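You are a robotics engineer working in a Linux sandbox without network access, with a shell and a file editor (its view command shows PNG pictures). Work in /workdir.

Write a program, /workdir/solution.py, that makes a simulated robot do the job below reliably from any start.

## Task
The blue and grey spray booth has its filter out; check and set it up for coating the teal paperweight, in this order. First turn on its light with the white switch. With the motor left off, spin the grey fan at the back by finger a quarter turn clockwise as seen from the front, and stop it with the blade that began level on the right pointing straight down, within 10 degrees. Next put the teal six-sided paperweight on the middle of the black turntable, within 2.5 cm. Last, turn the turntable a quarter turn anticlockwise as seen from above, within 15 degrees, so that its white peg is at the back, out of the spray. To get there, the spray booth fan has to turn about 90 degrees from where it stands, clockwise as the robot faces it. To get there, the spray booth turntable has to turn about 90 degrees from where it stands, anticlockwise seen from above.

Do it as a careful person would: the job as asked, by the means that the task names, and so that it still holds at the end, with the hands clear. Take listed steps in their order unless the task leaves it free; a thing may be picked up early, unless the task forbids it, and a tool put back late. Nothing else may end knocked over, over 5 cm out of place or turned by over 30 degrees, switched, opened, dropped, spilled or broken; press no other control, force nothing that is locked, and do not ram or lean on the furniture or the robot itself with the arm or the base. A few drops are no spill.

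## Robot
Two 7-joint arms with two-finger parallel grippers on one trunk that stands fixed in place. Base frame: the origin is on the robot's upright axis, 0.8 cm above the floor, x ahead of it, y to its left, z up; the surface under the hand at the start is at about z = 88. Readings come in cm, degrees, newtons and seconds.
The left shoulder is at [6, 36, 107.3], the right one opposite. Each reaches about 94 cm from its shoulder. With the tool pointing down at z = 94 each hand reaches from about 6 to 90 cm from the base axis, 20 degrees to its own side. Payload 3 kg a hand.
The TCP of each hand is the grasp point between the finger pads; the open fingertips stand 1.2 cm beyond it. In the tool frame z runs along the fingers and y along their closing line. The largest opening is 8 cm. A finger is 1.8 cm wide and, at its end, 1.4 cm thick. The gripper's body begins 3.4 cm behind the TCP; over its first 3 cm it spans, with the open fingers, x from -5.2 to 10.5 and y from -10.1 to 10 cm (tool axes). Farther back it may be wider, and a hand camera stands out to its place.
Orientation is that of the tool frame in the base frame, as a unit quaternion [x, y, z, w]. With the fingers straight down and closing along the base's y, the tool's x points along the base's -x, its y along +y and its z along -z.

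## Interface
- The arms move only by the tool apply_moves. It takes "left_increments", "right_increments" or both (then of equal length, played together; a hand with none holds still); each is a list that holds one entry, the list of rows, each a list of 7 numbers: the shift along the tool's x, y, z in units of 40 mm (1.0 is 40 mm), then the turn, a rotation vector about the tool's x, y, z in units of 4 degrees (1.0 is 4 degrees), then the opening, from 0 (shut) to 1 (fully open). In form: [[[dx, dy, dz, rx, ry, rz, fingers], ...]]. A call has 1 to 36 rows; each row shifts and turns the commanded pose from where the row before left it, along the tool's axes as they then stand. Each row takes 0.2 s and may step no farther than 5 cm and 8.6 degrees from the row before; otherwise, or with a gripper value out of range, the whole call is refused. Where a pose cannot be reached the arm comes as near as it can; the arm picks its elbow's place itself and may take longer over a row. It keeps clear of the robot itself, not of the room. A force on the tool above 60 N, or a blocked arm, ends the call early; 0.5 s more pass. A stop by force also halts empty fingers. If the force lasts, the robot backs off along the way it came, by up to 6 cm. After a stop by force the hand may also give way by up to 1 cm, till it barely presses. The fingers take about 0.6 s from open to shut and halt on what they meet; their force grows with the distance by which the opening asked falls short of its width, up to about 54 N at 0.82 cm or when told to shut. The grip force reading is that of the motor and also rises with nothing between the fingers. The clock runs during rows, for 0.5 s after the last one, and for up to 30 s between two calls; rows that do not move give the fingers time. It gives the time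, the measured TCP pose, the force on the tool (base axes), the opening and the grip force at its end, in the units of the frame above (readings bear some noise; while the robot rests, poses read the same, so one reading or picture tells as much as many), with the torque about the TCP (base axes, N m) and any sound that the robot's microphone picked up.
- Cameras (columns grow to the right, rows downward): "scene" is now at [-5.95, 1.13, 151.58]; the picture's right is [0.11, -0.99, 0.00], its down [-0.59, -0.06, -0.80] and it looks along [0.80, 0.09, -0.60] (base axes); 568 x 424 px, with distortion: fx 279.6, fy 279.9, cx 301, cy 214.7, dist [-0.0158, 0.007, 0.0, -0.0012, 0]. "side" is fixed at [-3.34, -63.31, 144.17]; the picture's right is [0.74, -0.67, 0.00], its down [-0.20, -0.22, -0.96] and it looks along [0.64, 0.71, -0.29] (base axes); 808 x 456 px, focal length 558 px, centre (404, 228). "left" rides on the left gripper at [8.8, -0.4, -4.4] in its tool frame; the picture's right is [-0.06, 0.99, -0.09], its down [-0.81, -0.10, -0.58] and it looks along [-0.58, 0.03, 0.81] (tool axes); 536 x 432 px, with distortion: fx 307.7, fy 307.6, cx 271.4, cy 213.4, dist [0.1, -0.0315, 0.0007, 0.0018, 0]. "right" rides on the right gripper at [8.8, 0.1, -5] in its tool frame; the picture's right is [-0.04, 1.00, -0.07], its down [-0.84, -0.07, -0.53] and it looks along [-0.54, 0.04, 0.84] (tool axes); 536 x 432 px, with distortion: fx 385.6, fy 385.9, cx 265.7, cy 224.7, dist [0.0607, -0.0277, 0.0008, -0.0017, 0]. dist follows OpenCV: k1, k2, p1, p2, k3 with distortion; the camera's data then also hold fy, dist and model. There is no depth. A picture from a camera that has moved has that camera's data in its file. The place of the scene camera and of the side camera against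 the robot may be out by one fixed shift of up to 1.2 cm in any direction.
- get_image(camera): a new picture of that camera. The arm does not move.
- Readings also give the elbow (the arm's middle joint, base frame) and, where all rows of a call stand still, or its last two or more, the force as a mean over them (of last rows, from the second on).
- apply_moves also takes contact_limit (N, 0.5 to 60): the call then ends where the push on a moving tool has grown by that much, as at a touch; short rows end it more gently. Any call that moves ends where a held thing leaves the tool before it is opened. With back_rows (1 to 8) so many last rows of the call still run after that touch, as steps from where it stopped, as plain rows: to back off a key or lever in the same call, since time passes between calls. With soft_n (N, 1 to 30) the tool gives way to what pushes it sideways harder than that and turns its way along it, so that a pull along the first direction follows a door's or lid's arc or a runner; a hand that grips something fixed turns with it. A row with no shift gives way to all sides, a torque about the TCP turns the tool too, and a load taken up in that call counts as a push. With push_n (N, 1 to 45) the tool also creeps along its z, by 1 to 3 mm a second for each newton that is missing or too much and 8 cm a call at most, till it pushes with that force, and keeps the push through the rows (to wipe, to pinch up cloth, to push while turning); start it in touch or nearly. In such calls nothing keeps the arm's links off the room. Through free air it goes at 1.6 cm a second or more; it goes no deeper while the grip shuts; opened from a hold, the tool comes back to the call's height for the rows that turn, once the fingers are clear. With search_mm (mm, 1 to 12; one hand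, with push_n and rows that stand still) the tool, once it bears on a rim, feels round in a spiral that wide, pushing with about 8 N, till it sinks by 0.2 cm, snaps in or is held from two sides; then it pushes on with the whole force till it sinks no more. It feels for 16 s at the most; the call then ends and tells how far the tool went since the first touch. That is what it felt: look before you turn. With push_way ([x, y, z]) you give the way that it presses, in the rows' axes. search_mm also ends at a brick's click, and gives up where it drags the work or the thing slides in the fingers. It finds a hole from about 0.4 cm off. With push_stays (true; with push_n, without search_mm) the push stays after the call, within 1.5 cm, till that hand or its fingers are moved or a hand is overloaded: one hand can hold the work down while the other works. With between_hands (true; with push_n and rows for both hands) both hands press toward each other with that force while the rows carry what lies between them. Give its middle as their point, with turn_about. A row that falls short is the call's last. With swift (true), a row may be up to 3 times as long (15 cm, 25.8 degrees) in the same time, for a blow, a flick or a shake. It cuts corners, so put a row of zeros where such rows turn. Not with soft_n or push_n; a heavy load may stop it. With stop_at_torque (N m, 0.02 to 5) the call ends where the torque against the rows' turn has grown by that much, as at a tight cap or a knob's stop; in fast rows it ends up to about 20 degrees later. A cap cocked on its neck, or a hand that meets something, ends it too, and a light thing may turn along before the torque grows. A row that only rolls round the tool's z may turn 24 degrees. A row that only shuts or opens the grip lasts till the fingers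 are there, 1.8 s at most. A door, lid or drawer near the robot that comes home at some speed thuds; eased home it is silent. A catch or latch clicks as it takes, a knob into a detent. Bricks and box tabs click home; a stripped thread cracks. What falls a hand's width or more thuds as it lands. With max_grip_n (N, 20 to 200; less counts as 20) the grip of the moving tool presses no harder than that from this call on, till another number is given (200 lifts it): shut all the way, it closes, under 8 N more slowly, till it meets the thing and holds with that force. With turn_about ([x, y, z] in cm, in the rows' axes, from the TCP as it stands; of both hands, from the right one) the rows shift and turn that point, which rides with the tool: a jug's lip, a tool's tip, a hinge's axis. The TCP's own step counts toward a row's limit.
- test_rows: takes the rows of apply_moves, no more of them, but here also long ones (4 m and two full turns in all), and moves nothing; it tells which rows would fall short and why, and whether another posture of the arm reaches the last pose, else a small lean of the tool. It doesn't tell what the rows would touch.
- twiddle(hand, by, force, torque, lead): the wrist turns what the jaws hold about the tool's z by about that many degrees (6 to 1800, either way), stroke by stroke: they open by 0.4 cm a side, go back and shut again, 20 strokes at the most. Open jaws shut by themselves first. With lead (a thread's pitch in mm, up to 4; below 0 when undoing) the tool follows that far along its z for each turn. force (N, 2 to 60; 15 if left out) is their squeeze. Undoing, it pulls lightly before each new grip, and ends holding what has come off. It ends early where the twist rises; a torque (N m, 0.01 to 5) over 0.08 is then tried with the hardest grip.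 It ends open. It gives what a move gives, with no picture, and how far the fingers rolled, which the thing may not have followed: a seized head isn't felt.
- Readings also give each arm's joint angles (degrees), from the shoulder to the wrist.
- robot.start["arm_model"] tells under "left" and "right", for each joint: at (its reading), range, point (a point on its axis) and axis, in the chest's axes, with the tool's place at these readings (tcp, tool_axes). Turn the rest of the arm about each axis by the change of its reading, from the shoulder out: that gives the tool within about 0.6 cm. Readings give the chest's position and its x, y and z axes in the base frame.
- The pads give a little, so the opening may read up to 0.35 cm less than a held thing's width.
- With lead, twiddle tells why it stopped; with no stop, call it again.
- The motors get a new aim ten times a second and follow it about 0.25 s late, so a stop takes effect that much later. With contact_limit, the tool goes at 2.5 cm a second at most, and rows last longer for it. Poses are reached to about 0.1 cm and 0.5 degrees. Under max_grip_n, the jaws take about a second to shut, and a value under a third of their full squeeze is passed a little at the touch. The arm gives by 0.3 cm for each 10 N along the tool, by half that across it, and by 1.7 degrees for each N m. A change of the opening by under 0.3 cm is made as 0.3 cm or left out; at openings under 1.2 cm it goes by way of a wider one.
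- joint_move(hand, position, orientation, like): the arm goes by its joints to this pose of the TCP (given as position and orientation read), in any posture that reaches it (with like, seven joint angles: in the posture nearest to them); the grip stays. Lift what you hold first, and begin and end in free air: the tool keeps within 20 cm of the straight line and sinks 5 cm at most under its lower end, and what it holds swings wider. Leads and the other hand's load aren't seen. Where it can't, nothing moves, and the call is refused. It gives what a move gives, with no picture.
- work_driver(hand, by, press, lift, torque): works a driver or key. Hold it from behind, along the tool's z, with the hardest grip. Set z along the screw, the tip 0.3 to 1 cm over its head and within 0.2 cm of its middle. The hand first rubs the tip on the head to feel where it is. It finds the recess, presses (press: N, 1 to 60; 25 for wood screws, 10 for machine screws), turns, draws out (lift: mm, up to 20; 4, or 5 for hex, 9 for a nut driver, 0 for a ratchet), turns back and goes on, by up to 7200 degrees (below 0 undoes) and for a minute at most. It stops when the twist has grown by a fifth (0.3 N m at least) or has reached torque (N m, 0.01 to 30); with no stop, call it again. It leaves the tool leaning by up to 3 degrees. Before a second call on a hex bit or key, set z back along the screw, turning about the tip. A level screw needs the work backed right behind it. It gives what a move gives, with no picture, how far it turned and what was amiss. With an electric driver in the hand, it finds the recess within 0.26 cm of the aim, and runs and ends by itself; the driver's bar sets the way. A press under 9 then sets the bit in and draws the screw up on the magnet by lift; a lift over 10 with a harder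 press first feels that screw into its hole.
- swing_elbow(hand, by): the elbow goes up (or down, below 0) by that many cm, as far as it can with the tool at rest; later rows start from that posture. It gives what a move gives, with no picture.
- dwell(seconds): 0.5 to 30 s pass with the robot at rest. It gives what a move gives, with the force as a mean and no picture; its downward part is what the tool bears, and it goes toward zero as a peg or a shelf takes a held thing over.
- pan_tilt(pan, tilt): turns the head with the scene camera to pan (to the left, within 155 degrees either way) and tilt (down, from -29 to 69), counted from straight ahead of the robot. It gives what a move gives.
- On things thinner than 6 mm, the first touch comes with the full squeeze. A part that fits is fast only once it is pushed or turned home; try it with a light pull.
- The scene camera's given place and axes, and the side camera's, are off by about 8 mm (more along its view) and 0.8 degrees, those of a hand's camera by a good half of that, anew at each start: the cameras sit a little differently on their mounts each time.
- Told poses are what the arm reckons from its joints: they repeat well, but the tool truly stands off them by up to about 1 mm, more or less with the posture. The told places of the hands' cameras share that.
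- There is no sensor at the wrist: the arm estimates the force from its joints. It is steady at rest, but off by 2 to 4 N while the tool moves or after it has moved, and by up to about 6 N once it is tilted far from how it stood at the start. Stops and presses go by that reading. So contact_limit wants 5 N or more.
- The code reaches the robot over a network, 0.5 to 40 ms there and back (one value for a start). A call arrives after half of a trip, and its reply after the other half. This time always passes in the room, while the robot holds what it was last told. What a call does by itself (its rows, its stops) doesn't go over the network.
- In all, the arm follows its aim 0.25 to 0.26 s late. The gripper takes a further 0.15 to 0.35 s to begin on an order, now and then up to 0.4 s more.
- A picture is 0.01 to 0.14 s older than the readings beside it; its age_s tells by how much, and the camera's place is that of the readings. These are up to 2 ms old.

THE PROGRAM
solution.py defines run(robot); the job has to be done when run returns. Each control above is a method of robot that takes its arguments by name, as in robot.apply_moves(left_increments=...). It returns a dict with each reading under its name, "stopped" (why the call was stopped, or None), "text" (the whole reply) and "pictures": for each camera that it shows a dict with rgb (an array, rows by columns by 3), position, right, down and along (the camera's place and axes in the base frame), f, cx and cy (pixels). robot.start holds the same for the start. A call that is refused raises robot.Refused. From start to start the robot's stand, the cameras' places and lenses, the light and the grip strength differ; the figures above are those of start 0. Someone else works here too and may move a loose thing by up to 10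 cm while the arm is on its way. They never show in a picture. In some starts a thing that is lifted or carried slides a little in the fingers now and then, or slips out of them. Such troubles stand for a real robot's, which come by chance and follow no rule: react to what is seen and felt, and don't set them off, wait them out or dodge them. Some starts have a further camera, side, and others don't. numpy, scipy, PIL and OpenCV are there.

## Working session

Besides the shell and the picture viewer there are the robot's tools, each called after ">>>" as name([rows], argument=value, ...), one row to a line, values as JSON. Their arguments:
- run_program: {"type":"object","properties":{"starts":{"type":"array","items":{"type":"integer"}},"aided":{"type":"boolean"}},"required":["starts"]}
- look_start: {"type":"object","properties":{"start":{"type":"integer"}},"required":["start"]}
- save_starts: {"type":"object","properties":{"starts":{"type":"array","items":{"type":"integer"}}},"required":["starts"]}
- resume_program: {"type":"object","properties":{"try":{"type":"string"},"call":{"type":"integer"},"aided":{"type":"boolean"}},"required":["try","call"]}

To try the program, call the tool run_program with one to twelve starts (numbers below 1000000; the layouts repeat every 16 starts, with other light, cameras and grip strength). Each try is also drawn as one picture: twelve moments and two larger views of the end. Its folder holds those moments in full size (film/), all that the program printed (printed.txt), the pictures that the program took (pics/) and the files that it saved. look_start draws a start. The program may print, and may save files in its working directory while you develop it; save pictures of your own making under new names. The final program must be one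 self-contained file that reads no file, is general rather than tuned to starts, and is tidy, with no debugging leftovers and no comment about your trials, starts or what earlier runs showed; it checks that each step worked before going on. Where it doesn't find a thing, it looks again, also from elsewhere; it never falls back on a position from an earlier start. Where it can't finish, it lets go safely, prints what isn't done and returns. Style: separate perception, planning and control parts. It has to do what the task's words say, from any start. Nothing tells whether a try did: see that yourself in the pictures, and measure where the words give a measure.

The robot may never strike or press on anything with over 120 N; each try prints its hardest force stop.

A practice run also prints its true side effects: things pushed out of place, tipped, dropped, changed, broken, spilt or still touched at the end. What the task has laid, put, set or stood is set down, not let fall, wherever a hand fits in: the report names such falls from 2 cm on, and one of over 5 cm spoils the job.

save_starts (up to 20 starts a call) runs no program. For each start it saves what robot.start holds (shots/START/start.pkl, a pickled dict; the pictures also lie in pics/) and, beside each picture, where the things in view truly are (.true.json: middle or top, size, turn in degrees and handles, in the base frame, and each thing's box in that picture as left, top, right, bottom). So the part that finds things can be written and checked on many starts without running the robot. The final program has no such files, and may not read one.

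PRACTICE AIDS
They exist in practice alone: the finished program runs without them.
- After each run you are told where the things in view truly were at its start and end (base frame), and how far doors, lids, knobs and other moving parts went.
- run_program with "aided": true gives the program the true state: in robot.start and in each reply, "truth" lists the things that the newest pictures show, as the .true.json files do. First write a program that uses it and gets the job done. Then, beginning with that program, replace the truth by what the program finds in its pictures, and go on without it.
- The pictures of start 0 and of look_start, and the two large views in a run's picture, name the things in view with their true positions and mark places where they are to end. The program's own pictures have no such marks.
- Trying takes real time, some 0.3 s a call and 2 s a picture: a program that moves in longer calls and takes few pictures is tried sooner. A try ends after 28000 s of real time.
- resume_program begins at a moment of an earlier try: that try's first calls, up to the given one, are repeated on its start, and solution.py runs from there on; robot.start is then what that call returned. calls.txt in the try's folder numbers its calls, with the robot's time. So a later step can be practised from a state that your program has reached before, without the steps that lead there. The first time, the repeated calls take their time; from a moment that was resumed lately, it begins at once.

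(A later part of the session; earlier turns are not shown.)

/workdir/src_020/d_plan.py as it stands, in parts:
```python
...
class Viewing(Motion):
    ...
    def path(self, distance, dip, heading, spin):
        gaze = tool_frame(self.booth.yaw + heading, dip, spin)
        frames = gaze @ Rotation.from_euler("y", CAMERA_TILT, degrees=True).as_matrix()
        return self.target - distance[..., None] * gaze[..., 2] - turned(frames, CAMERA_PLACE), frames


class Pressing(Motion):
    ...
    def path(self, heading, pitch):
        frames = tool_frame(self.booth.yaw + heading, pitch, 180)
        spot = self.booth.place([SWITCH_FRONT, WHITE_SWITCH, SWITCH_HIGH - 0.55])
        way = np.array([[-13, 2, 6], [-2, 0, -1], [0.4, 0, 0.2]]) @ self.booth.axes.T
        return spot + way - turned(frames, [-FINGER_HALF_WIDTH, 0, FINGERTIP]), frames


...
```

View /workdir/runs/020_start2010/film.png

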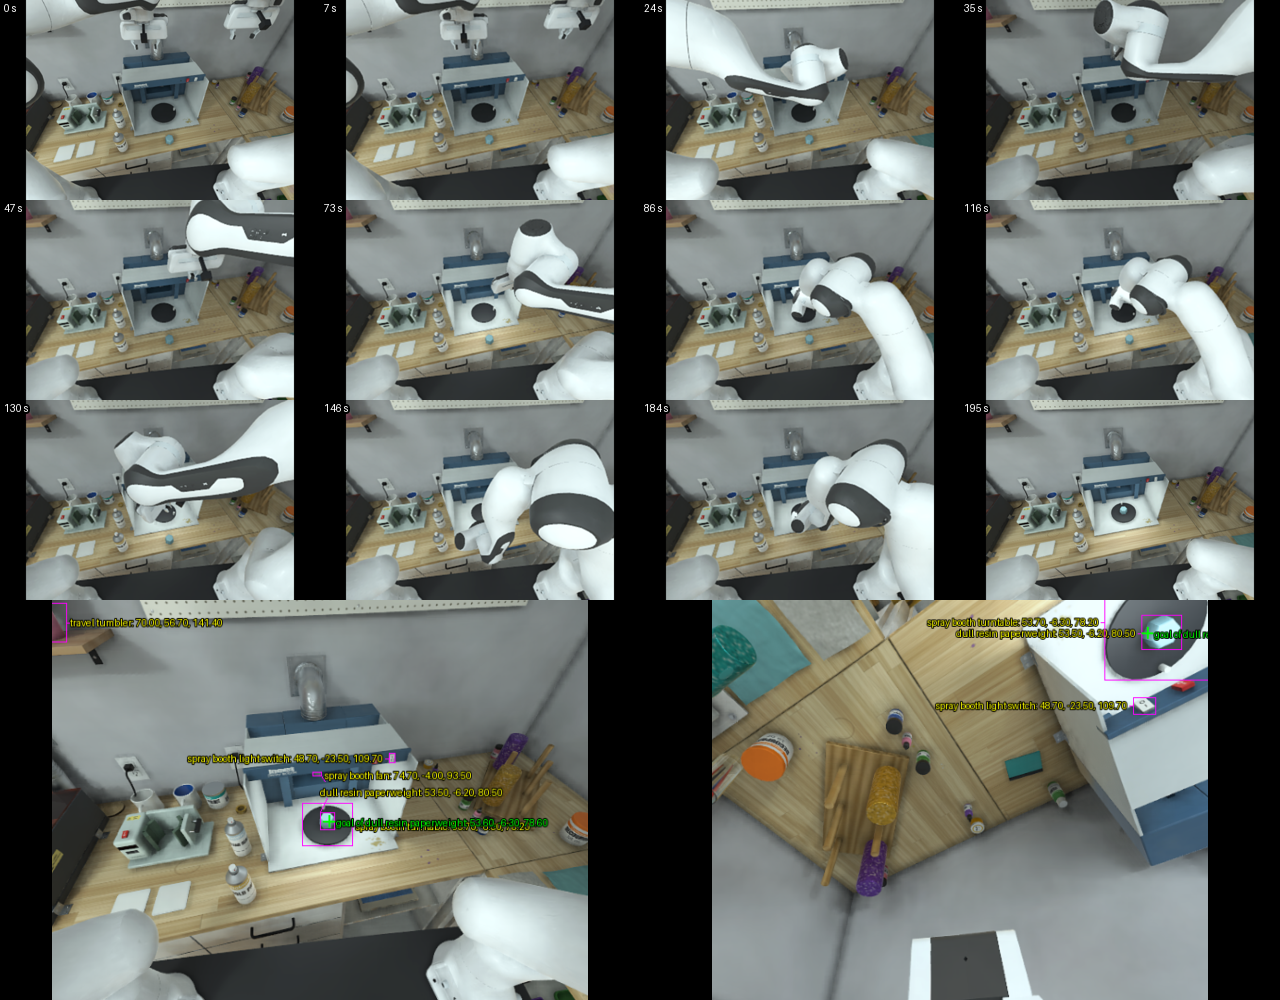

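```bash
cd /workdir && cat src/a_head.py src/f_job.py
```

```text
"""Set up the spray booth: light on, fan a quarter turn, paperweight on the turntable, turntable a quarter turn.

Lengths are in cm and angles in degrees, except joint vectors, which are in radians.
"""
from collections import namedtuple
from itertools import chain

import cv2
import numpy as np
from scipy.ndimage import map_coordinates
from scipy.spatial import ConvexHull
from scipy.spatial.distance import cdist
from scipy.spatial.transform import Rotation


class Unfinished(Exception):
    """A step cannot be completed."""


# ======================================================================================================
# Geometry
# ======================================================================================================

UP = np.array([0.0, 0.0, 1.0])


def unit(v):
    return v / np.linalg.norm(v, axis=-1, keepdims=True)


def wrap(angle, period=360.0):
    return (angle + period / 2) % period - period / 2


def cos(angle):
    return np.cos(np.radians(angle))


def sin(angle):
    return np.sin(np.radians(angle))


def heading_of(v):
    return np.degrees(np.arctan2(v[1], v[0]))


def vectors(x, y, z):
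    return np.stack(np.broadcast_arrays(x, y, z), axis=-1).astype(float)


def turned(rotations, v):
    return (rotations @ np.asarray(v, float)[..., None])[..., 0]


def tool_frame(yaw, pitch, roll):
    """Tool axes for fingers that head toward yaw and dip by pitch; at roll 0 the hand camera is on top."""
    angles = vectors(yaw, pitch, roll)
    level = np.array([[0.0, 0, 1], [0, -1, 0], [1, 0, 0]])
    frames = Rotation.from_euler("ZYX", angles.reshape(-1, 3), degrees=True).as_matrix() @ level
    return frames.reshape(angles.shape + (3,))


def box(x0, x1, y0, y1, z0, z1):
    """A box as rings of corners, the form that every solid here has."""
    return vectors([x0, x1, x1, x0], [y0, y0, y1, y1], [[z0], [z1]])


def ring(radius, z, sides, turn=0.0):
    angles = turn + np.arange(sides) * 360 / sides
    return vectors(radius * cos(angles), radius * sin(angles), z)


def drum(radius, z0, z1, sides):
    return ring(radius, [[z0], [z1]], sides)


def evolve(score, start, spread, rng, rounds=((96, 5), (32, 5), (10, 6), (3, 8)), brood=240):
    """Maximise a score with many independent hill climbers, of which ever fewer are kept.

    score maps candidates (rows) to their values and their repaired forms. Returns the survivors, best first.
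    """
    values, best = score(start)
    for kept, generations in rounds:
        order = np.argsort(-values)[:kept]
        values, best = values[order], best[order]
        rows, each = np.arange(len(best)), max(3, min(40, brood // len(best)))
        for _ in range(generations):
            reach = 10 ** rng.uniform(-1.2, 0, (len(best), each, 1))
            young = best[:, None] + reach * spread * rng.standard_normal((len(best), each, len(spread)))
            young_values, young = score(young.reshape(-1, len(spread)))
            pick = rows * each + young_values.reshape(-1, each).argmax(1)
            better = young_values[pick] > values
            values[better], best[better] = young_values[pick][better], young[pick][better]
    order = np.argsort(-values)
    return values[order], best[order]


# ======================================================================================================
# The job
# ======================================================================================================

FAN_GOAL, PEG_GOAL = -90.0, 0.0  # the blade straight down, the peg at the back


class Job:
    """The steps, each of which looks, acts and looks again till it has worked."""

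    def __init__(self, robot):
        self.body, self.sight, self.rng = Body(robot), Sight(), np.random.default_rng(0)
        self.hand = self.body.hands["right"]  # the one at work; the other is parked
        self.loose = {}  # name: (foot, radius, height) of things to keep clear of
        self.weight = None  # the paperweight as last seen

    # ---- getting about

    def other(self, hand):
        return self.body.hands["left" if hand.side == "right" else "right"]

    def room(self, hand, other_posture, moving=()):
        tcp, frame, balls = self.other(hand).arm.shape(other_posture[None])
        loose = {name: thing for name, thing in self.loose.items() if name not in moving}
        return Room(self.sight.booth, hand.arm, np.r_[balls[0], tcp + HAND_BULK @ frame[0].T], loose)

    def plan(self, hand, motion):
        return plan_motion(self.room(hand, PARKED, motion.moving), hand.joints, motion, self.rng)

    def go(self, hand, posture):
        """Tells whether the arm got there."""
        hand.grip(0)
        for hop in (22, 15, 10, 6):
            route = plan_transit(self.room(hand, self.other(hand).joints), hand.joints, posture, self.rng)
            if route is not None and hand.swing(route, hop):
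                return True
        return False

    def park(self, hand):
        return np.abs(hand.joints - PARKED).max() < 0.1 or self.go(hand, PARKED)

    def has_room(self, motion, choice):
        """Tells whether the hand at work can make a motion from the posture that its arm really has."""
        room = self.room(self.hand, PARKED, motion.moving)
        return rehearse(room, motion, self.hand.joints[None], choice[None])[1].min() >= 0.85 * motion.least

    def reach(self, motion):
        """Bring a hand to where a motion begins: the hand at work, unless the other one has clearly more room.

        Returns the motion's parameters, or None where no hand gets there.
        """
        for _ in range(4):
            plan = self.plan(self.hand, motion)
            if plan.margin < min(0.85 * motion.enough, 1.5):
                rival = self.plan(self.other(self.hand), motion)
                plan = rival if rival.margin > plan.margin + 0.15 or plan.margin < motion.least else plan
            hand = self.body.hands[plan.side]
            if plan.margin >= motion.least and self.park(self.other(hand)):
                self.hand = hand
                if self.go(hand, plan.posture) and self.has_room(motion, plan.choice):
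                    hand.grip(motion.opening)
                    return plan.choice
        return None

    def begin(self, *motions):
        """Reach for the first of some motions that can be made. Returns it and its parameters."""
        for motion in motions:
            choice = self.reach(motion)
            if choice is not None:
                return motion, choice
        raise Unfinished("no arm gets there with room to spare")

    def stand_clear(self):
        """Tells whether the hand at work got back to its side."""
        if self.hand.holding:
            self.hand.let_go()
        return self.sight.values is None or self.park(self.hand)

    # ---- looking

    def look(self):
        return self.sight.mounted(self.body.view(self.hand.side))

    def views(self, target, outlooks, **bounds):
        """Views of a point of the booth from each outlook that a hand can reach, taken as they are asked for."""
        for outlook in outlooks:
            if self.reach(Viewing(self.sight.booth, target, **outlook, **bounds)) is not None:
                yield self.look()

    def seek(self, name, finder, target, **bounds):
        """What a finder makes of the hand's view; failing that, of views of the target from other places."""
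        outlooks = [{"heading": heading} for heading in ((-15, 15), (10, 35), (-35, -10))]
        for view in chain([self.look()], self.views(target, outlooks, **bounds)):
            found = finder(view)
            if found is not None:
                return found
        raise Unfinished(f"the {name} is not to be seen")

    def seek_fan(self, near):
        """The angle of the blade that is nearest to an angle."""
        angle = self.seek("fan", self.sight.fan_angle, (FAN_FRONT, 0, FAN_HEIGHT), distance=(35, 50), dip=(0, 25))
        return near + wrap(angle - near, BLADE_SPACING)

    def seek_peg(self):
        angle = self.seek("peg", lambda view: self.sight.peg_angle(view, self.weight), (0, 0, 0),
                          distance=(24, 36), dip=(45, 70))
        self.loose["peg"] = self.sight.booth.on_table(angle, PEG_ORBIT), 1, PEG_HEIGHT
        return angle

    def seek_paperweight(self):
        self.weight = self.seek("paperweight", lambda view: self.sight.paperweight(view, self.weight), (LIP - 3, 0, 0),
                                distance=(36, 50), dip=(50, 85))
        self.loose["paperweight"] = self.weight.foot, 0.6 * self.weight.width, max(self.weight.size)

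    def is_placed(self, within):
        """Tells whether the paperweight stands upright on the middle of the turntable."""
        self.seek_paperweight()
        return np.linalg.norm(self.weight.foot - self.sight.booth.origin) <= within and self.weight.tilt < 50

    def seek_booth(self):
        for gaze in (None, (0, 35), (-20, 30), (20, 30), (0, 48), (0, 20)):
            if gaze:
                self.body.call("pan_tilt", pan=gaze[0], tilt=gaze[1])
            if self.sight.find_booth(self.body.view("scene"), self.rng):
                return
        raise Unfinished("the booth is not to be seen")

    def survey(self):
        """Find the booth with the head's camera, then measure it with the hands' from each side and above."""
        sight, hands, inside = self.sight, self.body.hands, (6, 0, 13)
        self.seek_booth()
        sight.size_up([self.body.view(side) for side in hands])
        # Till they are measured, the paperweight may be anywhere before the booth, the peg anywhere on the
        # turntable, and the roof higher than it seems.
        self.loose = {"paperweight": (sight.booth.place([LIP - 8, 0, BENCH]), 14, 6),
                      "peg": (sight.booth.origin, TABLE_RADIUS, PEG_HEIGHT),
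                      "high roof": (sight.booth.place([FASCIA + SIDE, 0, ROOF]), SIDE + 2, 3)}
        self.hand = hands["left"]
        self.begin(Viewing(sight.booth, inside, (38, 58), (15, 35), heading=(-30, -10), spin=(200, 260), enough=7))
        sight.size_up([self.look()])
        self.hand = hands["right"]
        outlooks = [{"spin": spin} for spin in ((80, 130), (150, 210), (230, 280))]
        if not any(map(sight.add, self.views(inside, outlooks, distance=(26, 50), dip=(5, 30), heading=(15, 40)))):
            raise Unfinished("the views of the booth do not agree")
        for view in self.views((0, -5, 0), [{"spin": (140, 220)}], distance=(50, 62), dip=(55, 70)):
            sight.add(view)
        del self.loose["high roof"]

    # ---- the light

    def switch_light_on(self):
        self.survey()
        sight = self.sight
        _, choice = self.begin(Pressing(sight.booth))
        before = self.look()
        sight.add(before)
        lookout, near, touching = Pressing(sight.booth).poses(choice)
        for force, higher in ((12, 0), (24, 0), (38, 0.1), (38, 0.5), (38, -0.5), (52, 0.2)):
            if self.hand.glide([(near[0] + higher * UP, near[1])], contact_limit=12):
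                self.hand.shift(unit(touching[0] - near[0]) * (2.9 + force / 25), step=0.2, contact_limit=force)
            self.hand.glide([near, lookout])
            if sight.lightness(self.look()) > sight.lightness(before) + 0.12:
                return
        raise Unfinished("the booth stays dark")

    # ---- the fan

    def turn_fan(self):
        angle = self.seek_fan(0.0)
        for stroke in range(9):
            by = self.stroke_fan(angle, force=12 + 2 * stroke, untouched=stroke == 0)
            angle = self.seek_fan(angle + by / 2)
            if abs(FAN_GOAL - angle) <= (3.5 if stroke < 4 else 7):
                return
        raise Unfinished("the fan does not come to its mark")

    def stroke_fan(self, angle, force, untouched):
        """Push the fan toward its goal, by so much less than a blade's spacing that no blade is taken for another.

        Returns the turn that was meant.
        """
        left = FAN_GOAL - angle
        motion, choice = self.begin(*(Stroking(self.sight.booth, angle, left / np.ceil(abs(left) / longest))
                                      for longest in (52, 25)))
        if untouched:
            self.sight.add(self.look())
        lookout, near, dipped, *pushing, drawn, last = Stroking(self.sight.booth, angle, motion.by).poses(choice)
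        hand = self.hand
        if hand.glide([near], contact_limit=12) and hand.glide([dipped], step=0.4, contact_limit=8):
            hand.glide(pushing, step=0.3, contact_limit=force)
            hand.shift(drawn[0] - pushing[-1][0], step=1)
            hand.shift(last[0] - drawn[0])
        else:
            hand.glide([lookout])
        return motion.by

    # ---- the paperweight

    def place_paperweight(self):
        self.seek_paperweight()
        self.seek_peg()
        for _ in range(10):
            self.fetch_paperweight()
            if self.is_placed(within=1.3):
                return
        raise Unfinished("the paperweight does not stay on the middle of the turntable")

    def fetch_paperweight(self):
        """One try at it. Gives up, with the hand clear, where the paperweight has been moved or slips."""
        motion, choice = self.begin((Righting if self.weight.tilt > 50 else Carrying)(self.sight.booth, self.weight))
        hand, lookout = self.hand, self.hand.aim
        for stage in (1, 2):
            motion.weight = self.sight.paperweight(self.look(), motion.weight)
            if not (motion.weight and motion.weight.stands_like(self.weight) and self.has_room(motion, choice)):
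                hand.glide([lookout])
                return
            poses = motion.poses(choice)
            if not hand.glide(poses[1:stage + 1], step=1, contact_limit=10):
                hand.glide([poses[1], lookout])
                return
        hand.grip(0, max_grip_n=40)
        width = hand.opening  # the paperweight tapers: where it slides down, the jaws close further
        for pose in poses[3:6]:
            if not (hand.holding and hand.opening > width - 0.1 and hand.glide([pose], step=1.2, contact_limit=15)):
                break
        hand.let_go()

    # ---- the turntable

    def turn_table(self):
        angle = self.seek_peg()
        for push, tolerance in ((8, 5), (8, 5), (14, 5), (20, 8), (26, 11), (26, 11)):
            self.drag_table(angle, push)
            if not self.is_placed(within=1.8):
                self.place_paperweight()
            angle = self.seek_peg()
            if abs(PEG_GOAL - angle) <= tolerance:
                return
        raise Unfinished("the turntable does not come to its mark")

    def drag_table(self, angle, push):
        booth = self.sight.booth
        for i, on_the_way in enumerate(np.linspace(angle, PEG_GOAL, 5)):
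            self.loose[f"peg's way {i}"] = booth.on_table(on_the_way, PEG_ORBIT), 1.5, PEG_HEIGHT
        motion, choice = self.begin(Dragging(booth, PEG_GOAL - angle))
        self.loose = {name: self.loose[name] for name in ("paperweight", "peg")}
        _, near, touching, *dragging, _ = motion.poses(choice)
        hand = self.hand
        if hand.glide([near], contact_limit=10):
            hand.shift(-2.5 * UP, step=0.2, contact_limit=5)
            lower = hand.aim[0] - touching[0]
            hand.glide([(position + lower, frame) for position, frame in dragging], step=0.5,
                       push_n=push, push_way=(-UP @ hand.aim[1]).tolist())
        hand.shift(10 * UP)


def run(robot):
    job = Job(robot)
    steps = {"turning on the light": job.switch_light_on, "turning the fan": job.turn_fan,
             "placing the paperweight": job.place_paperweight, "turning the turntable": job.turn_table}
    try:
        for name in list(steps):
            steps[name]()
            del steps[name]
    except (Unfinished, robot.Refused) as trouble:
        print(f"Not done: {', '.join(steps)} ({trouble}).")
    if not job.stand_clear():
        print("Not done: drawing the hand back to its side.")
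```

```bash
cd /workdir && cat src/c_see.py
```

```text
# ======================================================================================================
# Perception
# ======================================================================================================

PAINTS = {"white": (190, 195, 190), "blue": (45, 70, 100), "black": (42, 42, 42), "grey": (115, 120, 120),
          "red": (150, 45, 35), "teal": (100, 150, 155), "wood": (185, 155, 110)}
CAMERAS = ("scene", "left", "right")


class View:
    """One picture, with the place of the camera that took it."""

    def __init__(self, camera, picture):
        self.camera = camera
        self.rgb = cv2.GaussianBlur(np.asarray(picture["rgb"], np.float32), (0, 0), 0.8)
        self.focal = np.array([picture["f"], picture.get("fy", picture["f"])])
        self.centre = np.array([picture["cx"], picture["cy"]])
        self.dist = np.array(picture.get("dist", np.zeros(5)), float)
        axes = np.array([picture["right"], picture["down"], picture["along"]], float).T
        self.told = np.array(picture["position"], float), Rotation.from_matrix(axes).as_matrix()
        self.position, self.axes = self.told

    def remount(self, error):
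        """Allow for the shift and the turn by which the camera sits off its told place."""
        position, axes = self.told
        self.position, self.axes = position + axes @ error[:3], axes @ cv2.Rodrigues(np.radians(error[3:]))[0]
        return self

    def project(self, points):
        local = (points - self.position) @ self.axes
        x, y = (np.clip(local[..., i] / np.maximum(local[..., 2], 0.01), -3, 3) for i in (0, 1))
        k1, k2, p1, p2, k3 = self.dist
        r2 = np.minimum(x * x + y * y, 2.7)  # farther out, the lens formula folds back into the picture
        swell = 1 + r2 * (k1 + r2 * (k2 + r2 * k3)) + 2 * (p1 * y + p2 * x)
        return np.stack([x * swell + p2 * r2, y * swell + p1 * r2], -1) * self.focal + self.centre

    def hide(self, corners):
        """Blank what lies behind a solid."""
        outline = cv2.convexHull(self.project(corners).reshape(-1, 2).astype(np.int32))
        self.rgb[cv2.fillConvexPoly(np.zeros(self.rgb.shape[:2], np.uint8), outline, 1) > 0] = np.nan

    def colours(self, pixels):
        """NaN outside the picture and where it is blanked."""
        where = [pixels[..., 1], pixels[..., 0]]
        return np.stack([map_coordinates(self.rgb[..., i], where, order=1, cval=np.nan) for i in range(3)], -1)

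    def tones(self, points):
        return tones(self.colours(self.project(points)))


def tones(colours):
    """Lightness, and green and blue against red, as logarithms: exposure and colour cast only shift them."""
    red, green, blue = np.moveaxis(np.log(np.add(colours, 10.0)), -1, 0)
    return np.stack([green, green - red, blue - red], -1)


def known_mean(samples):
    """Mean along the last axis of the samples that are known; NaN where under a quarter of them are."""
    known = np.isfinite(samples).mean(-1)
    return np.nan_to_num(samples).mean(-1) / np.where(known < 0.25, np.nan, known)


def peaks(strengths, places, least, apart):
    """Indices of the three strongest places that lie apart from each other."""
    found, strengths = [], np.nan_to_num(strengths, nan=-np.inf)
    while len(found) < 3 and strengths.max() > least:
        found.append(strengths.argmax())
        strengths[np.linalg.norm(places - places[found[-1]], axis=1) < apart] = -np.inf
    return found


def paints_seen(solids, eye, points):
    """The colour of the first solid on the ray to each point; NaN where there is none."""
    rays = (points - eye).reshape(-1, 3)
    depth, colours = np.full(len(rays), np.inf), np.full(rays.shape, np.nan)
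    for paint, corners in solids:
        planes = np.unique(ConvexHull(corners.reshape(-1, 3) - eye).equations.round(7), axis=0)
        slope = planes[:, :3] @ rays.T + 1e-12
        crossing = -planes[:, 3:] / slope
        enter, leave = np.where(slope < 0, crossing, 0).max(0), np.where(slope > 0, crossing, np.inf).min(0)
        first = (enter < leave) & (enter < depth)
        depth[first], colours[first] = enter[first], PAINTS.get(paint, np.nan)
    return colours.reshape(points.shape)


class Outline:
    """Points on the edges of solids where two paints meet in a view, and where the picture shows those edges.

    They are sought within reach (pixels); by_hue leaves lightness aside, so that shadows do not count.
    """

    def __init__(self, view, solids, reach, backdrop=(), spacing=1.0, by_hue=False):
        corners = self._corners(solids)
        edges, first = [], 0
        for _, rings in solids:
            index = first + np.arange(rings.size // 3).reshape(len(rings), -1)
            edges += [*zip(index.flat, np.roll(index, 1, 1).flat), *zip(index[:-1].flat, index[1:].flat)]
            first += index.size
        edges = np.array(edges)
        counts = 1 + (np.linalg.norm(corners[edges[:, 0]] - corners[edges[:, 1]], axis=1) / spacing).astype(int)
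        self.ends = np.repeat(edges, counts, axis=0)
        self.share = np.concatenate([(np.arange(count) + 0.5) / count for count in counts])[:, None]
        around = view.project(self._points(corners))[:, None] + [[-4, -4], [-4, 4], [4, -4], [4, 4]]
        self._keep(np.isfinite(view.colours(around)).all((1, 2)))

        points = self._points(corners)
        rays = points - view.position
        pixel_size = np.linalg.norm(rays, axis=1) / view.focal[0]
        across = unit(np.cross(rays, corners[self.ends[:, 0]] - points)) * pixel_size[:, None]
        far_before, before, after, far_after = paints_seen(
            [*solids, *backdrop], view.position, points + np.multiply.outer([-2.5, -0.02, 0.02, 2.5], across))
        plain = (far_before == before).all(1) & (after == far_after).all(1) & (before != after).any(1)
        self._keep(plain)

        pixels = view.project(points[plain])
        self.normals = unit(view.project((points + across)[plain]) - pixels)
        contrast = (after - before)[plain]
        if by_hue:
            contrast -= contrast.mean(1, keepdims=True)
        offsets, self.seen = self._steepest(view, pixels, contrast, reach)
        self.found = pixels + offsets[:, None] * self.normals
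        self.doubt = np.hypot(0.4, 0.06 / pixel_size[plain])

    @staticmethod
    def _corners(solids):
        return np.concatenate([corners.reshape(-1, 3) for _, corners in solids])

    def _keep(self, wanted):
        self.ends, self.share = self.ends[wanted], self.share[wanted]

    def _points(self, corners):
        return corners[self.ends[:, 0]] * self.share + corners[self.ends[:, 1]] * (1 - self.share)

    def _steepest(self, view, pixels, contrast, reach):
        steps = np.arange(-reach - 2, reach + 2.1, 0.5)
        profiles = np.einsum("nkc,nc->nk", view.colours(pixels[:, None] + steps[:, None] * self.normals[:, None]),
                             contrast / (contrast ** 2).sum(1, keepdims=True))
        rise, steps = np.nan_to_num(profiles[:, 4:] - profiles[:, :-4]), steps[2:-2]
        peak = 1 + (rise * np.exp(-0.5 * (steps / reach) ** 2))[:, 1:-1].argmax(1)
        for _ in range(2):
            trio = np.take_along_axis(rise, peak[:, None] + [-1, 0, 1], 1)
            peak = np.clip(peak + trio.argmax(1) - 1, 1, len(steps) - 2)
        low, top, high = np.take_along_axis(rise, peak[:, None] + [-1, 0, 1], 1).T
        seen = (top > 0.08) & (top > low) & (top >= high)
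        return steps[peak] + seen * 0.25 * (high - low) / np.maximum(2 * top - low - high, 1e-9), seen

    def misses(self, view, solids):
        """By how many pixels each point stands off its edge."""
        return ((view.project(self._points(self._corners(solids))) - self.found) * self.normals).sum(1)


def fit_edges(scenes, values, guess, spread, reaches, **options):
    """Adjust values till the edges of the solids lie on those in the pictures.

    scenes maps values to pairs of a view and solids. Returns the values and, for each view, how many points
    lie on an edge and how many should.
    """
    values, spread = np.array(values, float), np.array(spread, float)
    for reach in reaches:
        outlines = [Outline(view, solids, reach, **options) for view, solids in scenes(values)]

        def misses(varied):
            return np.concatenate([outline.misses(*scene) for outline, scene in zip(outlines, scenes(varied))])

        seen = np.concatenate([outline.seen for outline in outlines])
        doubt = np.concatenate([outline.doubt for outline in outlines])
        miss = misses(values)
        effect = np.stack([(misses(values + 0.001 * change) - miss) / 0.001 for change in np.diag(spread)], 1)
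        step = np.zeros(len(values))
        for leniency in np.geomspace(reach / 2, reach / 8, 6):
            weight = seen / (doubt ** 2 + (doubt * (miss + effect @ step) / np.hypot(doubt, leniency)) ** 2) / 10
            weighted = effect.T * weight
            step = -np.linalg.solve(weighted @ effect + np.eye(len(step)), weighted @ miss + (values - guess) / spread)
        values = values + step * spread
    hits = [outline.seen & (np.abs(outline.misses(*scene)) < 0.4 + 2 * outline.doubt)
            for outline, scene in zip(outlines, scenes(values))]
    return values, np.array([(hit.sum(), len(hit)) for hit in hits])


def best_fit(scenes, guesses, spread, reaches, least, share=0.5, **options):
    """The best fit from several guesses; None unless it has a least number and share of its points on an edge."""
    best, most = None, 0
    for guess in guesses:
        values, counts = fit_edges(scenes, guess, guess, spread, reaches, **options)
        hits, expected = counts.sum(0)
        if hits >= least and hits - share * expected > most:
            best, most = values, hits - share * expected
    return best


def booth_patches():
    """Points on the booth's broad faces, in its proportions, and the tones that they should have."""
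    around, across = np.arange(0, 360, 20), np.linspace(-20.5, 20.5, 12)
    patches = [("black", vectors(r * cos(around), r * sin(around), 0)) for r in (4, 8)]
    patches += [("white", vectors(12.8 * cos(around), 12.8 * sin(around), FLOOR))]
    patches += [("white", vectors(x, across, FLOOR)) for x in (LIP + 2, RAIL_FRONT - 1)]
    patches += [("white", vectors(x, y, np.linspace(2, 12, 4))) for x in (-3, 9) for y in (-SIDE, SIDE)]
    patches += [("blue", vectors(x, across, z)) for x, z in ((BACK, 1), (BACK, 5), (FASCIA, 35), (FASCIA, 37))]
    return (np.concatenate([points for _, points in patches]),
            np.concatenate([tones([PAINTS[paint]] * len(points)) for paint, points in patches]))


def spot_booth(view, rng):
    """Places and headings at which a booth of the usual size would give the colours of a view, best first."""
    points, wanted = booth_patches()
    low, high = np.array([[35, -50, 65, -25], [95, 50, 115, 25]])

    def likeness(poses):
        c, s = cos(poses[:, 3:]), sin(poses[:, 3:])
        x, y, z = points.T
        errors = view.tones(poses[:, None, :3] + vectors(c * x - s * y, s * x + c * y, z)) - wanted
        errors -= 0.8 * known_mean(errors.transpose(0, 2, 1))[:, None]
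        return np.nan_to_num(1 / (1 + ((errors / [0.6, 0.2, 0.3]) ** 2).sum(2))).mean(1)

    def score(poses):
        poses = np.clip(poses, low, high)
        return np.concatenate([likeness(poses[i:i + 500]) for i in range(0, len(poses), 500)]), poses

    rounds = ((80, 8), (24, 8), (8, 10), (3, 12))
    return evolve(score, rng.uniform(low, high, (12000, 4)), np.array([5, 4, 4, 10]), rng, rounds, 400)[1]


class Sight:
    """What the pictures tell: the booth, how each camera sits on its mount, and the parts that move."""

    # Doubt in the booth's values, in the fan's first angle, and in the shift and turn of each camera.
    SPREAD = np.r_[20, 20, 20, 20, 0.07, 0.07, 0.07, 5, 0.9, 0.9, 1.3, [0.6] * 3, [0.4, 0.4, 0.8, 0.4, 0.4, 0.4] * 2]
    LEAST_HITS = 50  # fewer points of a view could lie on wrong edges

    def __init__(self):
        self.views, self.values = [], None

    @property
    def booth(self):
        return Booth(self.values)

    @staticmethod
    def _mounted(view, values):
        return view.remount(values[8:].reshape(3, 6)[CAMERAS.index(view.camera)])

    def mounted(self, view):
        return view if self.values is None else self._mounted(view, self.values)

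    def _scenes(self, values):
        booth = Booth(values)
        solids = booth.solids() + booth.fan(values[7])
        return [(self._mounted(view, values), solids) for view in self.views]

    def _fit(self, values, reaches):
        usual = np.r_[values[:4], np.ones(3), np.zeros(19)]
        return fit_edges(self._scenes, values, usual, self.SPREAD, reaches)

    def find_booth(self, view, rng):
        """Tells whether a view shows the booth. One view leaves its size, and so its distance, in doubt."""
        self.views = [view]
        guesses = [np.r_[pose, np.ones(3), np.zeros(19)] for pose in spot_booth(view, rng)]
        self.values = best_fit(self._scenes, guesses, self.SPREAD, (8, 6, 4, 3, 3), 150)
        return self.values is not None

    def size_up(self, views):
        """Slide the booth along the first line of sight to where further views show it. Keeps those that show much."""
        eye, rough = self.views[0].told[0], self.values
        self.views += views
        guesses = [np.r_[eye + size * (rough[:3] - eye), rough[3], size * rough[4:7], np.zeros(19)]
                   for size in np.arange(0.85, 1.16, 0.03) / rough[4:7].mean()]
        sized = best_fit(self._scenes, guesses, self.SPREAD, (16, 10, 6, 3), 75, spacing=2.0)
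        self.values, counts = self._fit(rough if sized is None else sized, (4, 3))
        self.views[1:] = [view for view, hits in zip(self.views[1:], counts[1:, 0]) if hits >= self.LEAST_HITS]

    def add(self, view):
        """Sharpen the booth's measures with a view taken before the fan has moved. Tells whether it fitted in."""
        self.views.append(view)
        values, counts = self._fit(self.values, (16, 10, 6, 4, 3))
        hits, expected = counts[-1]
        if hits < max(self.LEAST_HITS, expected / 2):
            self.views.pop()
            return False
        self.values = values
        return True

    def lightness(self, view):
        """Of the booth's inside against its fascia, which the lamp does not reach, so that exposure cancels out."""
        walls = vectors(np.linspace(2, 12, 5), [[-SIDE], [SIDE]], [[[3]], [[8]], [[13]]]).reshape(-1, 3)
        back = vectors(BACK, np.linspace(-20, 20, 30), 2)
        fascia = vectors(FASCIA, np.linspace(1 - SIDE, 0, 30), CEILING)
        inside, outside = (self.mounted(view).tones(self.booth.place(points))[:, 0]
                           for points in (np.r_[walls, back], fascia))
        return np.nanmean(inside) - np.nanmedian(outside)

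    def fan_angle(self, view):
        """The angle of one of the blades, or None."""
        booth, angles = self.booth, np.arange(0, BLADE_SPACING, 2)
        face = vectors([[1.5], [1], [0.5]], np.linspace(4, 8.5, 6), [[-1.1], [0], [1.1]]).reshape(-1, 3)
        blades = angles[:, None, None] + np.arange(0, 360, BLADE_SPACING)[:, None]
        light = known_mean(view.tones(booth.on_blade(blades, face * booth.fan_scale))[..., 0].reshape(len(angles), -1))
        wave = np.nansum((light - known_mean(light)) * np.exp(2j * np.pi * angles / BLADE_SPACING))
        guess = np.angle(wave, deg=True) * BLADE_SPACING / 360

        def scenes(values):
            return [(view, [(paint, corners + values[1:]) for paint, corners in booth.fan(values[0])])]

        found = best_fit(scenes, [(guess + off, 0, 0, 0) for off in (-6, 0, 6)], [20, 0.2, 0.2, 0.2], (14, 8, 4, 3), 30,
                         backdrop=booth.solids())
        return None if found is None else found[0]

    def peg_angle(self, view, weight):
        """The angle of the turntable's peg, or None."""
        booth, angles = self.booth, np.arange(-180, 180, 2.0)
        light = view.tones(booth.on_table(angles[:, None] + [0, -14, 14], PEG_ORBIT, 0.4))[..., 0]
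        likely = peaks(light[:, 0] - light[:, 1:].mean(1), booth.on_table(angles, PEG_ORBIT), 0.15, 0.8)
        found = best_fit(lambda values: [(view, booth.peg(*values))], [(angles[i], PEG_ORBIT) for i in likely],
                         [10, 0.3], (10, 6, 4, 3), 8, backdrop=booth.solids() + weight.solids(), spacing=0.25)
        return None if found is None else wrap(found[0])

    def paperweight(self, view, known=None):
        """The paperweight, wherever it is in or before the booth, or None."""
        booth = self.booth
        size, doubt = (known.size, 0.005) if known else (Paperweight.USUAL_SIZE * booth.scale[1:], 0.05)
        backdrop = booth.solids() + booth.bench()
        for foot in self._teal_spots(view, size, backdrop):
            span = size[0] * view.focal[0] / np.linalg.norm(foot - view.position)
            for stances, spread, share in self._stances(foot):
                found = best_fit(lambda values: [(view, Paperweight(values).solids())],
                                 [np.r_[stance, size] for stance in stances], np.r_[spread, doubt * size],
                                 np.geomspace(3 + span / 6, 3, 7).round(), 30, share,
                                 backdrop=backdrop, spacing=0.3, by_hue=True)
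                if found is not None:
                    return Paperweight(found)
        return None

    def _teal_spots(self, view, size, backdrop):
        """Places on the ground over which a patch of the paperweight's size is greener than its surroundings."""
        feet = self.booth.place(vectors(*np.mgrid[BENCH_FRONT:RAIL_FRONT - 2:0.6, -25:25:0.6].reshape(2, -1), 0))
        feet[:, 2] = self.booth.ground(feet)
        middles, around = feet + UP * size[1] / 2, ring(size[0], 0, 12) @ view.axes.T
        inside, outside = (view.tones(middles[:, None] + k * around)[..., 1] for k in (0.35, 0.85))
        tealness = inside.mean(1) - known_mean(outside) - inside.std(1)
        tealness[(paints_seen(backdrop, view.position, middles) == PAINTS["blue"]).all(1)] = 0
        return feet[peaks(tealness, middles, 0.07, 5)]

    def _stances(self, foot):
        """Guesses of how the paperweight rests at a place, their spread and the share of its outline that must fit.

        It is upright where that fits well. Else it may lean on a step, or lie as it falls off one: top outward.
        """
        yield [np.r_[foot, turn, 0, 0] for turn in (-20, 0, 20)], (3, 3, 0.1, 40, 1, 1), 0.97
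        outward = heading_of(foot - self.booth.origin)
        tilts = [(turn, tilt, outward) for turn in (-20, 0, 20) for tilt in (0, 20)]
        tilts += [(way + 30, 92, way) for way in outward + np.array([-30, 0, 30])]
        stances = [np.r_[foot, turn, -tilt * sin(way), tilt * cos(way)] for turn, tilt, way in tilts]
        yield stances, (3, 3, 0.5, 40, 8, 8), 0.8
```

```bash
cd /workdir && python - <<'E'
from PIL import Image, ImageDraw
import glob,os
fs=sorted(glob.glob('runs/020_start2010/pics/*_right.png'))[2:]
W,H=402,324
im=Image.new('RGB',(W*4,H*((len(fs)+3)//4)))
for i,f in enumerate(fs):
    p=Image.open(f).convert('RGB').resize((W,H))
    ImageDraw.Draw(p).text((4,4),os.path.basename(f),fill=(255,0,255))
    im.paste(p,((i%4)*W,(i//4)*H))
im.save('/tmp/m2010.png'); print(im.size)
E
cat src/e_control.py; sed -n 1,420p src/d_plan.py | sed -n 230,414p
```

```text
(1608, 1620)
# ======================================================================================================
# Control
# ======================================================================================================

class Body:
    """The robot's calls, with its latest readings."""

    def __init__(self, robot):
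        self.robot, self.readings = robot, dict(robot.start)
        self.hands = {side: Hand(self, Arm(robot.start, side)) for side in ("right", "left")}

    def call(self, control, **arguments):
        reply = getattr(self.robot, control)(**arguments)
        self.readings.update(reply)
        return reply

    def view(self, camera):
        """A new picture; in a hand's picture its own fingers are blanked."""
        view = View(camera, self.call("get_image", camera=camera)["pictures"][camera])
        if camera in self.hands:
            (position, frame), half = self.hands[camera].pose, self.hands[camera].opening / 2
            for side in (-1, 1):
                view.hide(position + box(-1.5, 1.5, side * (half - 0.7), side * (half + 3), -3, 1.7) @ frame.T)
        return view


class Hand:
    """Moves of one hand, given in the base frame."""

    def __init__(self, body, arm):
        self.body, self.arm, self.side = body, arm, arm.side
        self.fingers = min(1.0, self.opening / FULL_OPENING)
        self.aim = self.pose

    def _read(self, name):
        return np.array(self.body.readings[f"{self.side}_{name}"], float)

    @property
    def pose(self):
        return self._read("position"), Rotation.from_quat(self._read("orientation")).as_matrix()

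    @property
    def joints(self):
        return np.radians(self._read("joint angles"))

    @property
    def opening(self):
        return float(self._read("opening"))

    @property
    def holding(self):
        return self.fingers == 0 and self.opening > 2.5

    def _play(self, rows, **options):
        return self.body.call("apply_moves", **{f"{self.side}_increments": [rows]}, **options)

    def glide(self, poses, step=2.5, **options):
        """Go through poses in straight lines, step cm a row. Tells whether the hand got there without a stop."""
        position, frame = self.aim
        rows = []
        for target, target_frame in poses:
            turn = Rotation.from_matrix(frame.T @ target_frame).as_rotvec(degrees=True)
            count = int(max(np.linalg.norm(target - position) / step, np.linalg.norm(turn) / 6)) + 1
            for _ in range(count):
                rows.append(np.r_[frame.T @ (target - position) / count / 4, turn / count / 4, self.fingers].tolist())
                frame = frame @ Rotation.from_rotvec(turn / count, degrees=True).as_matrix()
            position = target
        for first in range(0, len(rows), 36):
            reply = self._play(rows[first:first + 36], **options)
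            if reply["stopped"]:
                break
        arrived = not reply["stopped"] and np.linalg.norm(self.pose[0] - position) < 0.8
        self.aim = (position, frame) if arrived else self.pose
        return arrived

    def shift(self, by, **options):
        return self.glide([(self.aim[0] + by, self.aim[1])], **options)

    def grip(self, opening, **options):
        if self.fingers != opening / FULL_OPENING:
            self.fingers = opening / FULL_OPENING
            self._play([[0, 0, 0, 0, 0, 0, self.fingers]] * 2, **options)

    def let_go(self):
        """Lower what is held till it stands, open, and draw back."""
        if self.holding:
            self.shift(-5 * UP, step=0.2, contact_limit=6)
        self.grip(FULL_OPENING)
        self.shift(UP - LEAVING * self.aim[1][:, 2], step=1.5)

    def swing(self, route, hop):
        """Follow a route of postures in hops of so many cm. Tells whether the arm kept to it till its end."""
        for begin, end in zip(route, route[1:]):
            hops = int(max(np.linalg.norm((end - begin) * SWEEP), 37 * np.abs(end - begin).max()) / hop) + 1
            for q in np.linspace(begin, end, hops + 1)[1:]:
                tcp, frame, balls = self.arm.shape(q[None])
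                try:
                    reply = self.body.call("joint_move", hand=self.side, position=tcp[0].tolist(),
                                           orientation=Rotation.from_matrix(frame[0]).as_quat().tolist(),
                                           like=np.degrees(q).tolist())
                except self.body.robot.Refused:
                    return False
                self.aim = self.pose if reply["stopped"] else (tcp[0], frame[0])
                astray = np.linalg.norm(self.arm.shape(self.joints[None])[2] - balls, axis=2).max()
                if reply["stopped"] or astray > 5:
                    return False
        return True


        gap = np.array([0.8, 0.8, 0.8, 0, 0, 0, 0.8, 0.8])
        swing = 2 * done - 1
        frames = tool_frame(booth.yaw + heading + swing * veer, pitch + swing * nod, roll + swing * twist)
        angles = self.angle + BLADE_SPACING * blade.round() + done * self.by
        across = np.einsum("nkij,nki->nkj", frames, booth.spoke(angles + 90))
        finger = np.abs(across) @ [FINGER_HALF_WIDTH, FINGER_THICKNESS, 0] + gap
        edge = BLADE_HALF_WIDTH * cos(BLADE_TWIST) * booth.fan_scale
        # Clockwise the fingers meet the blade's front edge, anticlockwise its sloping face.
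        beside = edge + 0.2 + finger if self.by < 0 else edge - self.DIP * cos(BLADE_TWIST) / sin(BLADE_TWIST) - finger
        return booth.on_blade(angles, vectors(depth, radius, beside)) - FINGERTIP * frames[..., 2], frames


class Carrying(Motion):
    """Take the paperweight by two flats to the turntable: look, stand near, grasp, carry low (3), set down, leave."""

    opening = FULL_OPENING
    skimming = ("bench", "floor", "turntable", "peg")
    moving = ("paperweight",)
    bounds = {"face": (-2.49, 2.49), "heading": (-60, 60), "pitch": (28, 75), "rise": (-0.06, 0.22)}
    LIFT, CLEARANCE = 1.8, 0.8
    TURNED = np.array([0, 0, 0, 0, 0.4, 1, 1, 1])
    DRAWN_BACK = np.array([13, 5.5, 0, 0, 0, 0, 0, LEAVING])[:, None]

    def __init__(self, booth, weight):
        self.booth, self.weight = booth, weight
        self.first_face = booth.yaw + wrap(weight.turn - booth.yaw, 60)

    def _places(self, between, over, goal):
        start = self.weight.middle
        return np.array([start + 2 * UP, start, start, start + self.LIFT * UP, between, over, goal, goal + UP])

    def path(self, face, heading, pitch, rise):
        booth, weight = self.booth, self.weight
        first = self.first_face + wrap(weight.turn - self.first_face, 60) + 60 * face.round()
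        leans = np.array([weight.lean] * 4 + [np.eye(3)] * 4)
        frames = leans @ tool_frame(first + (booth.yaw + heading - first) * self.TURNED, pitch, 0)
        goal = booth.origin + UP * weight.height / 2
        over = goal + self.CLEARANCE * UP
        outward = (weight.middle - goal) * [1, 1, 0]
        brink = over + outward / max(1, np.linalg.norm(outward) / (TABLE_RADIUS * booth.scale[0] + 4))
        held = rise[..., None] * weight.height * leans[..., 2]
        return self._places(brink, over, goal) + held - self.DRAWN_BACK * frames[..., 2], frames


class Righting(Carrying):
    """Take the paperweight that lies on its side by two edges, and stand it on the bench."""

    bounds = {"heading": (-60, 60), "pitch": (20, 65), "short": (0, 28), "out": (4, 11)}

    def path(self, heading, pitch, short, out):
        booth, weight = self.booth, self.weight
        first = heading_of(-weight.axis)
        frames = tool_frame(first + (booth.yaw + heading - first) * self.TURNED,
                            pitch + (weight.tilt - short) * self.TURNED, 0)
        goal = booth.place([LIP, 0, BENCH]) + UP * weight.height / 2
        between = np.r_[goal[:2], weight.middle[2] + self.LIFT]
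        off_lip = (out * (self.TURNED > 0))[..., None] * booth.inward
        return self._places(between, goal + self.LIFT * UP, goal) - off_lip - self.DRAWN_BACK * frames[..., 2], frames


class Dragging(Motion):
    """Turn the turntable with the shut fingertips on its top: stand over it, near, touch, drag (6), lift."""

    touching = ("floor", "turntable")
    bounds = {"heading": (-40, 40), "follow": (0, 1), "pitch": (35, 75), "middle": (130, 230)}

    def __init__(self, booth, by):
        self.booth, self.by = booth, by

    def path(self, heading, follow, pitch, middle):
        done = self.by * np.r_[-0.5, -0.5, np.linspace(-0.5, 0.5, 7), 0.5]
        frames = tool_frame(self.booth.yaw + heading + follow * done, pitch, 0)
        places = self.booth.on_table(middle + done, TABLE_RADIUS - 2.3, np.r_[10, 1.5, np.zeros(7), 10])
        return places - turned(frames, [-FINGER_HALF_WIDTH, 0, FINGERTIP]), frames


Plan = namedtuple("Plan", "margin side choice posture")


def path_margins(room, motion, positions, frames):
    margins = room.hand_margins(positions.reshape(-1, 3), frames.reshape(-1, 3, 3), motion)
    return margins.reshape(len(positions), -1).min(1)


def rehearse(room, motion, q, choices):
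    """Follow the paths of some choices, each from its posture. Returns the postures and the margins (hand, arm)."""
    positions, frames = motion.dense_paths(choices)
    postures, miss = [], 0
    for k in range(positions.shape[1]):
        q, short = room.arm.solve(q, positions[:, k], frames[:, k], 3 if k else 6)
        postures.append(q)
        miss = np.maximum(miss, short)
    postures = np.stack(postures, 1)
    arm_margins = room.arm_margins(postures.reshape(-1, 7)).reshape(len(q), -1).min(1)
    margins = np.minimum([path_margins(room, motion, positions, frames), arm_margins], motion.enough)
    return postures, margins - 2 * np.maximum(miss - 0.03, 0)


def plan_motion(room, now, motion, rng):
    """Choose a motion's parameters and the posture to begin it in, for the most room all along it."""
    arm = room.arm
    low, high = np.array(list(motion.bounds.values()), float).T

    def score(candidates):
        choices = np.clip(candidates[:, 7:], low, high)
        postures, margins = rehearse(room, motion, candidates[:, :7], choices)
        effort = 0.06 * np.linalg.norm(postures[:, 0] - now, axis=1)
        effort += 0.05 * ((postures - READY)[..., [0, 2]] ** 2).sum(2).mean(1)
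        effort += 0.05 * np.linalg.norm(np.diff(postures, axis=1), axis=2).sum(1)
        return margins.min(0) + 0.1 * margins.sum(0) - effort + motion.liking(choices), np.c_[postures[:, 0], choices]

    choices = rng.uniform(low, high, (4 * motion.tries, len(low)))
    roomy = np.argsort(-np.minimum(path_margins(room, motion, *motion.paths(choices)), motion.enough))
    choices = np.repeat(choices[roomy[:motion.tries // 4]], 4, axis=0)
    seeds = now + rng.uniform(0, 1.3, (len(choices), 1)) * rng.standard_normal((len(choices), 7))
    positions, frames = motion.paths(choices)
    seeds, _ = arm.solve(np.clip(seeds, arm.low, arm.high), positions[:, 0], frames[:, 0], 20)
    _, best = evolve(score, np.c_[seeds, choices], np.r_[np.full(7, 0.3), (high - low) / 8], rng)
    postures, margins = rehearse(room, motion, best[:1, :7], best[:1, 7:])
    return Plan(margins.min(), arm.side, best[0, 7:], postures[0, 0])


SWEEP = np.array([55, 55, 40, 40, 22, 22, 11.0])  # about the cm that the hand moves for a radian of each joint


def plan_transit(room, start, goal, rng):
    """Postures that lead from start to goal with room to spare: two trees grow till they meet. None if they do not.

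    Less room is allowed only toward an obstacle that an end already lies close to, and only near that end.
    """

    def margins(q):
        return np.c_[room.hand_margins(*room.arm.shape(q)[:2], Motion()), room.arm_margins(q)]

    def apart(these, those):
        return cdist(these * SWEEP, those * SWEEP)

    def clear(q):
        return (margins(q) >= np.minimum(wanted, (at_ends + 0.04 * apart(q, ends)[..., None]).min(1))).all(1)

    def line(a, b, spacing):
        return np.linspace(a, b, 2 + int(np.linalg.norm((b - a) * SWEEP) / spacing))

    def joined(a, b):
        return clear(line(a, b, 10)).all() and clear(line(a, b, 1.5)).all()

    def grow(nodes, parents):
        aims = rng.dirichlet([0.4, 0.4, 0.3], 24) @ np.array([start, goal, READY])
        aims[::3] = nodes[rng.integers(len(nodes), size=8)]
        aims += rng.uniform(0.1, 0.8, (24, 1)) * rng.standard_normal((24, 7))
        roots = apart(aims, nodes).argmin(1)
        ways = unit((aims - nodes[roots]) * SWEEP) / SWEEP
        twigs = nodes[roots, None] + np.arange(2, 25, 2)[:, None] * ways[:, None]
        lengths = clear(twigs.reshape(-1, 7)).reshape(24, -1).cumprod(1).sum(1)
        grown = lengths > 1
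        return np.r_[nodes, twigs[grown, lengths[grown] - 2]], np.r_[parents, roots[grown]]

    def to_root(tree, index):
        return [tree[0][index]] + (to_root(tree, tree[1][index]) if index else [])

    def shortened(route):
        points = np.concatenate([route[:1]] + [line(a, b, 8)[1:] for a, b in zip(route, route[1:])])
        kept = [0]
        while kept[-1] < len(points) - 1:
            onward = range(len(points) - 1, kept[-1] + 1, -1)
            kept.append(next((i for i in onward if joined(points[kept[-1]], points[i])), kept[-1] + 1))
        return points[kept]

    ends = np.array([start, goal])
    at_ends = np.minimum(margins(ends) - 0.3, margins(ends) / 2)
    trees = [(end[None], np.zeros(1, int)) for end in ends]
    for wanted in np.linspace(2.5, 1.2, 400):
        if len(trees[0][0]) == 1 and joined(start, goal):
            return ends
        old = [len(nodes) for nodes, _ in trees]
        trees = [grow(*tree) for tree in trees]
        gaps = apart(trees[0][0], trees[1][0])
        gaps[:old[0], :old[1]] = np.inf
        for a, b in zip(*np.unravel_index(np.argsort(gaps, axis=None)[:3], gaps.shape)):
            if joined(trees[0][0][a], trees[1][0][b]):
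                route = np.array(to_root(trees[0], a)[::-1] + to_root(trees[1], b))
                return shortened(shortened(route[::-1])[::-1])
    return None
```

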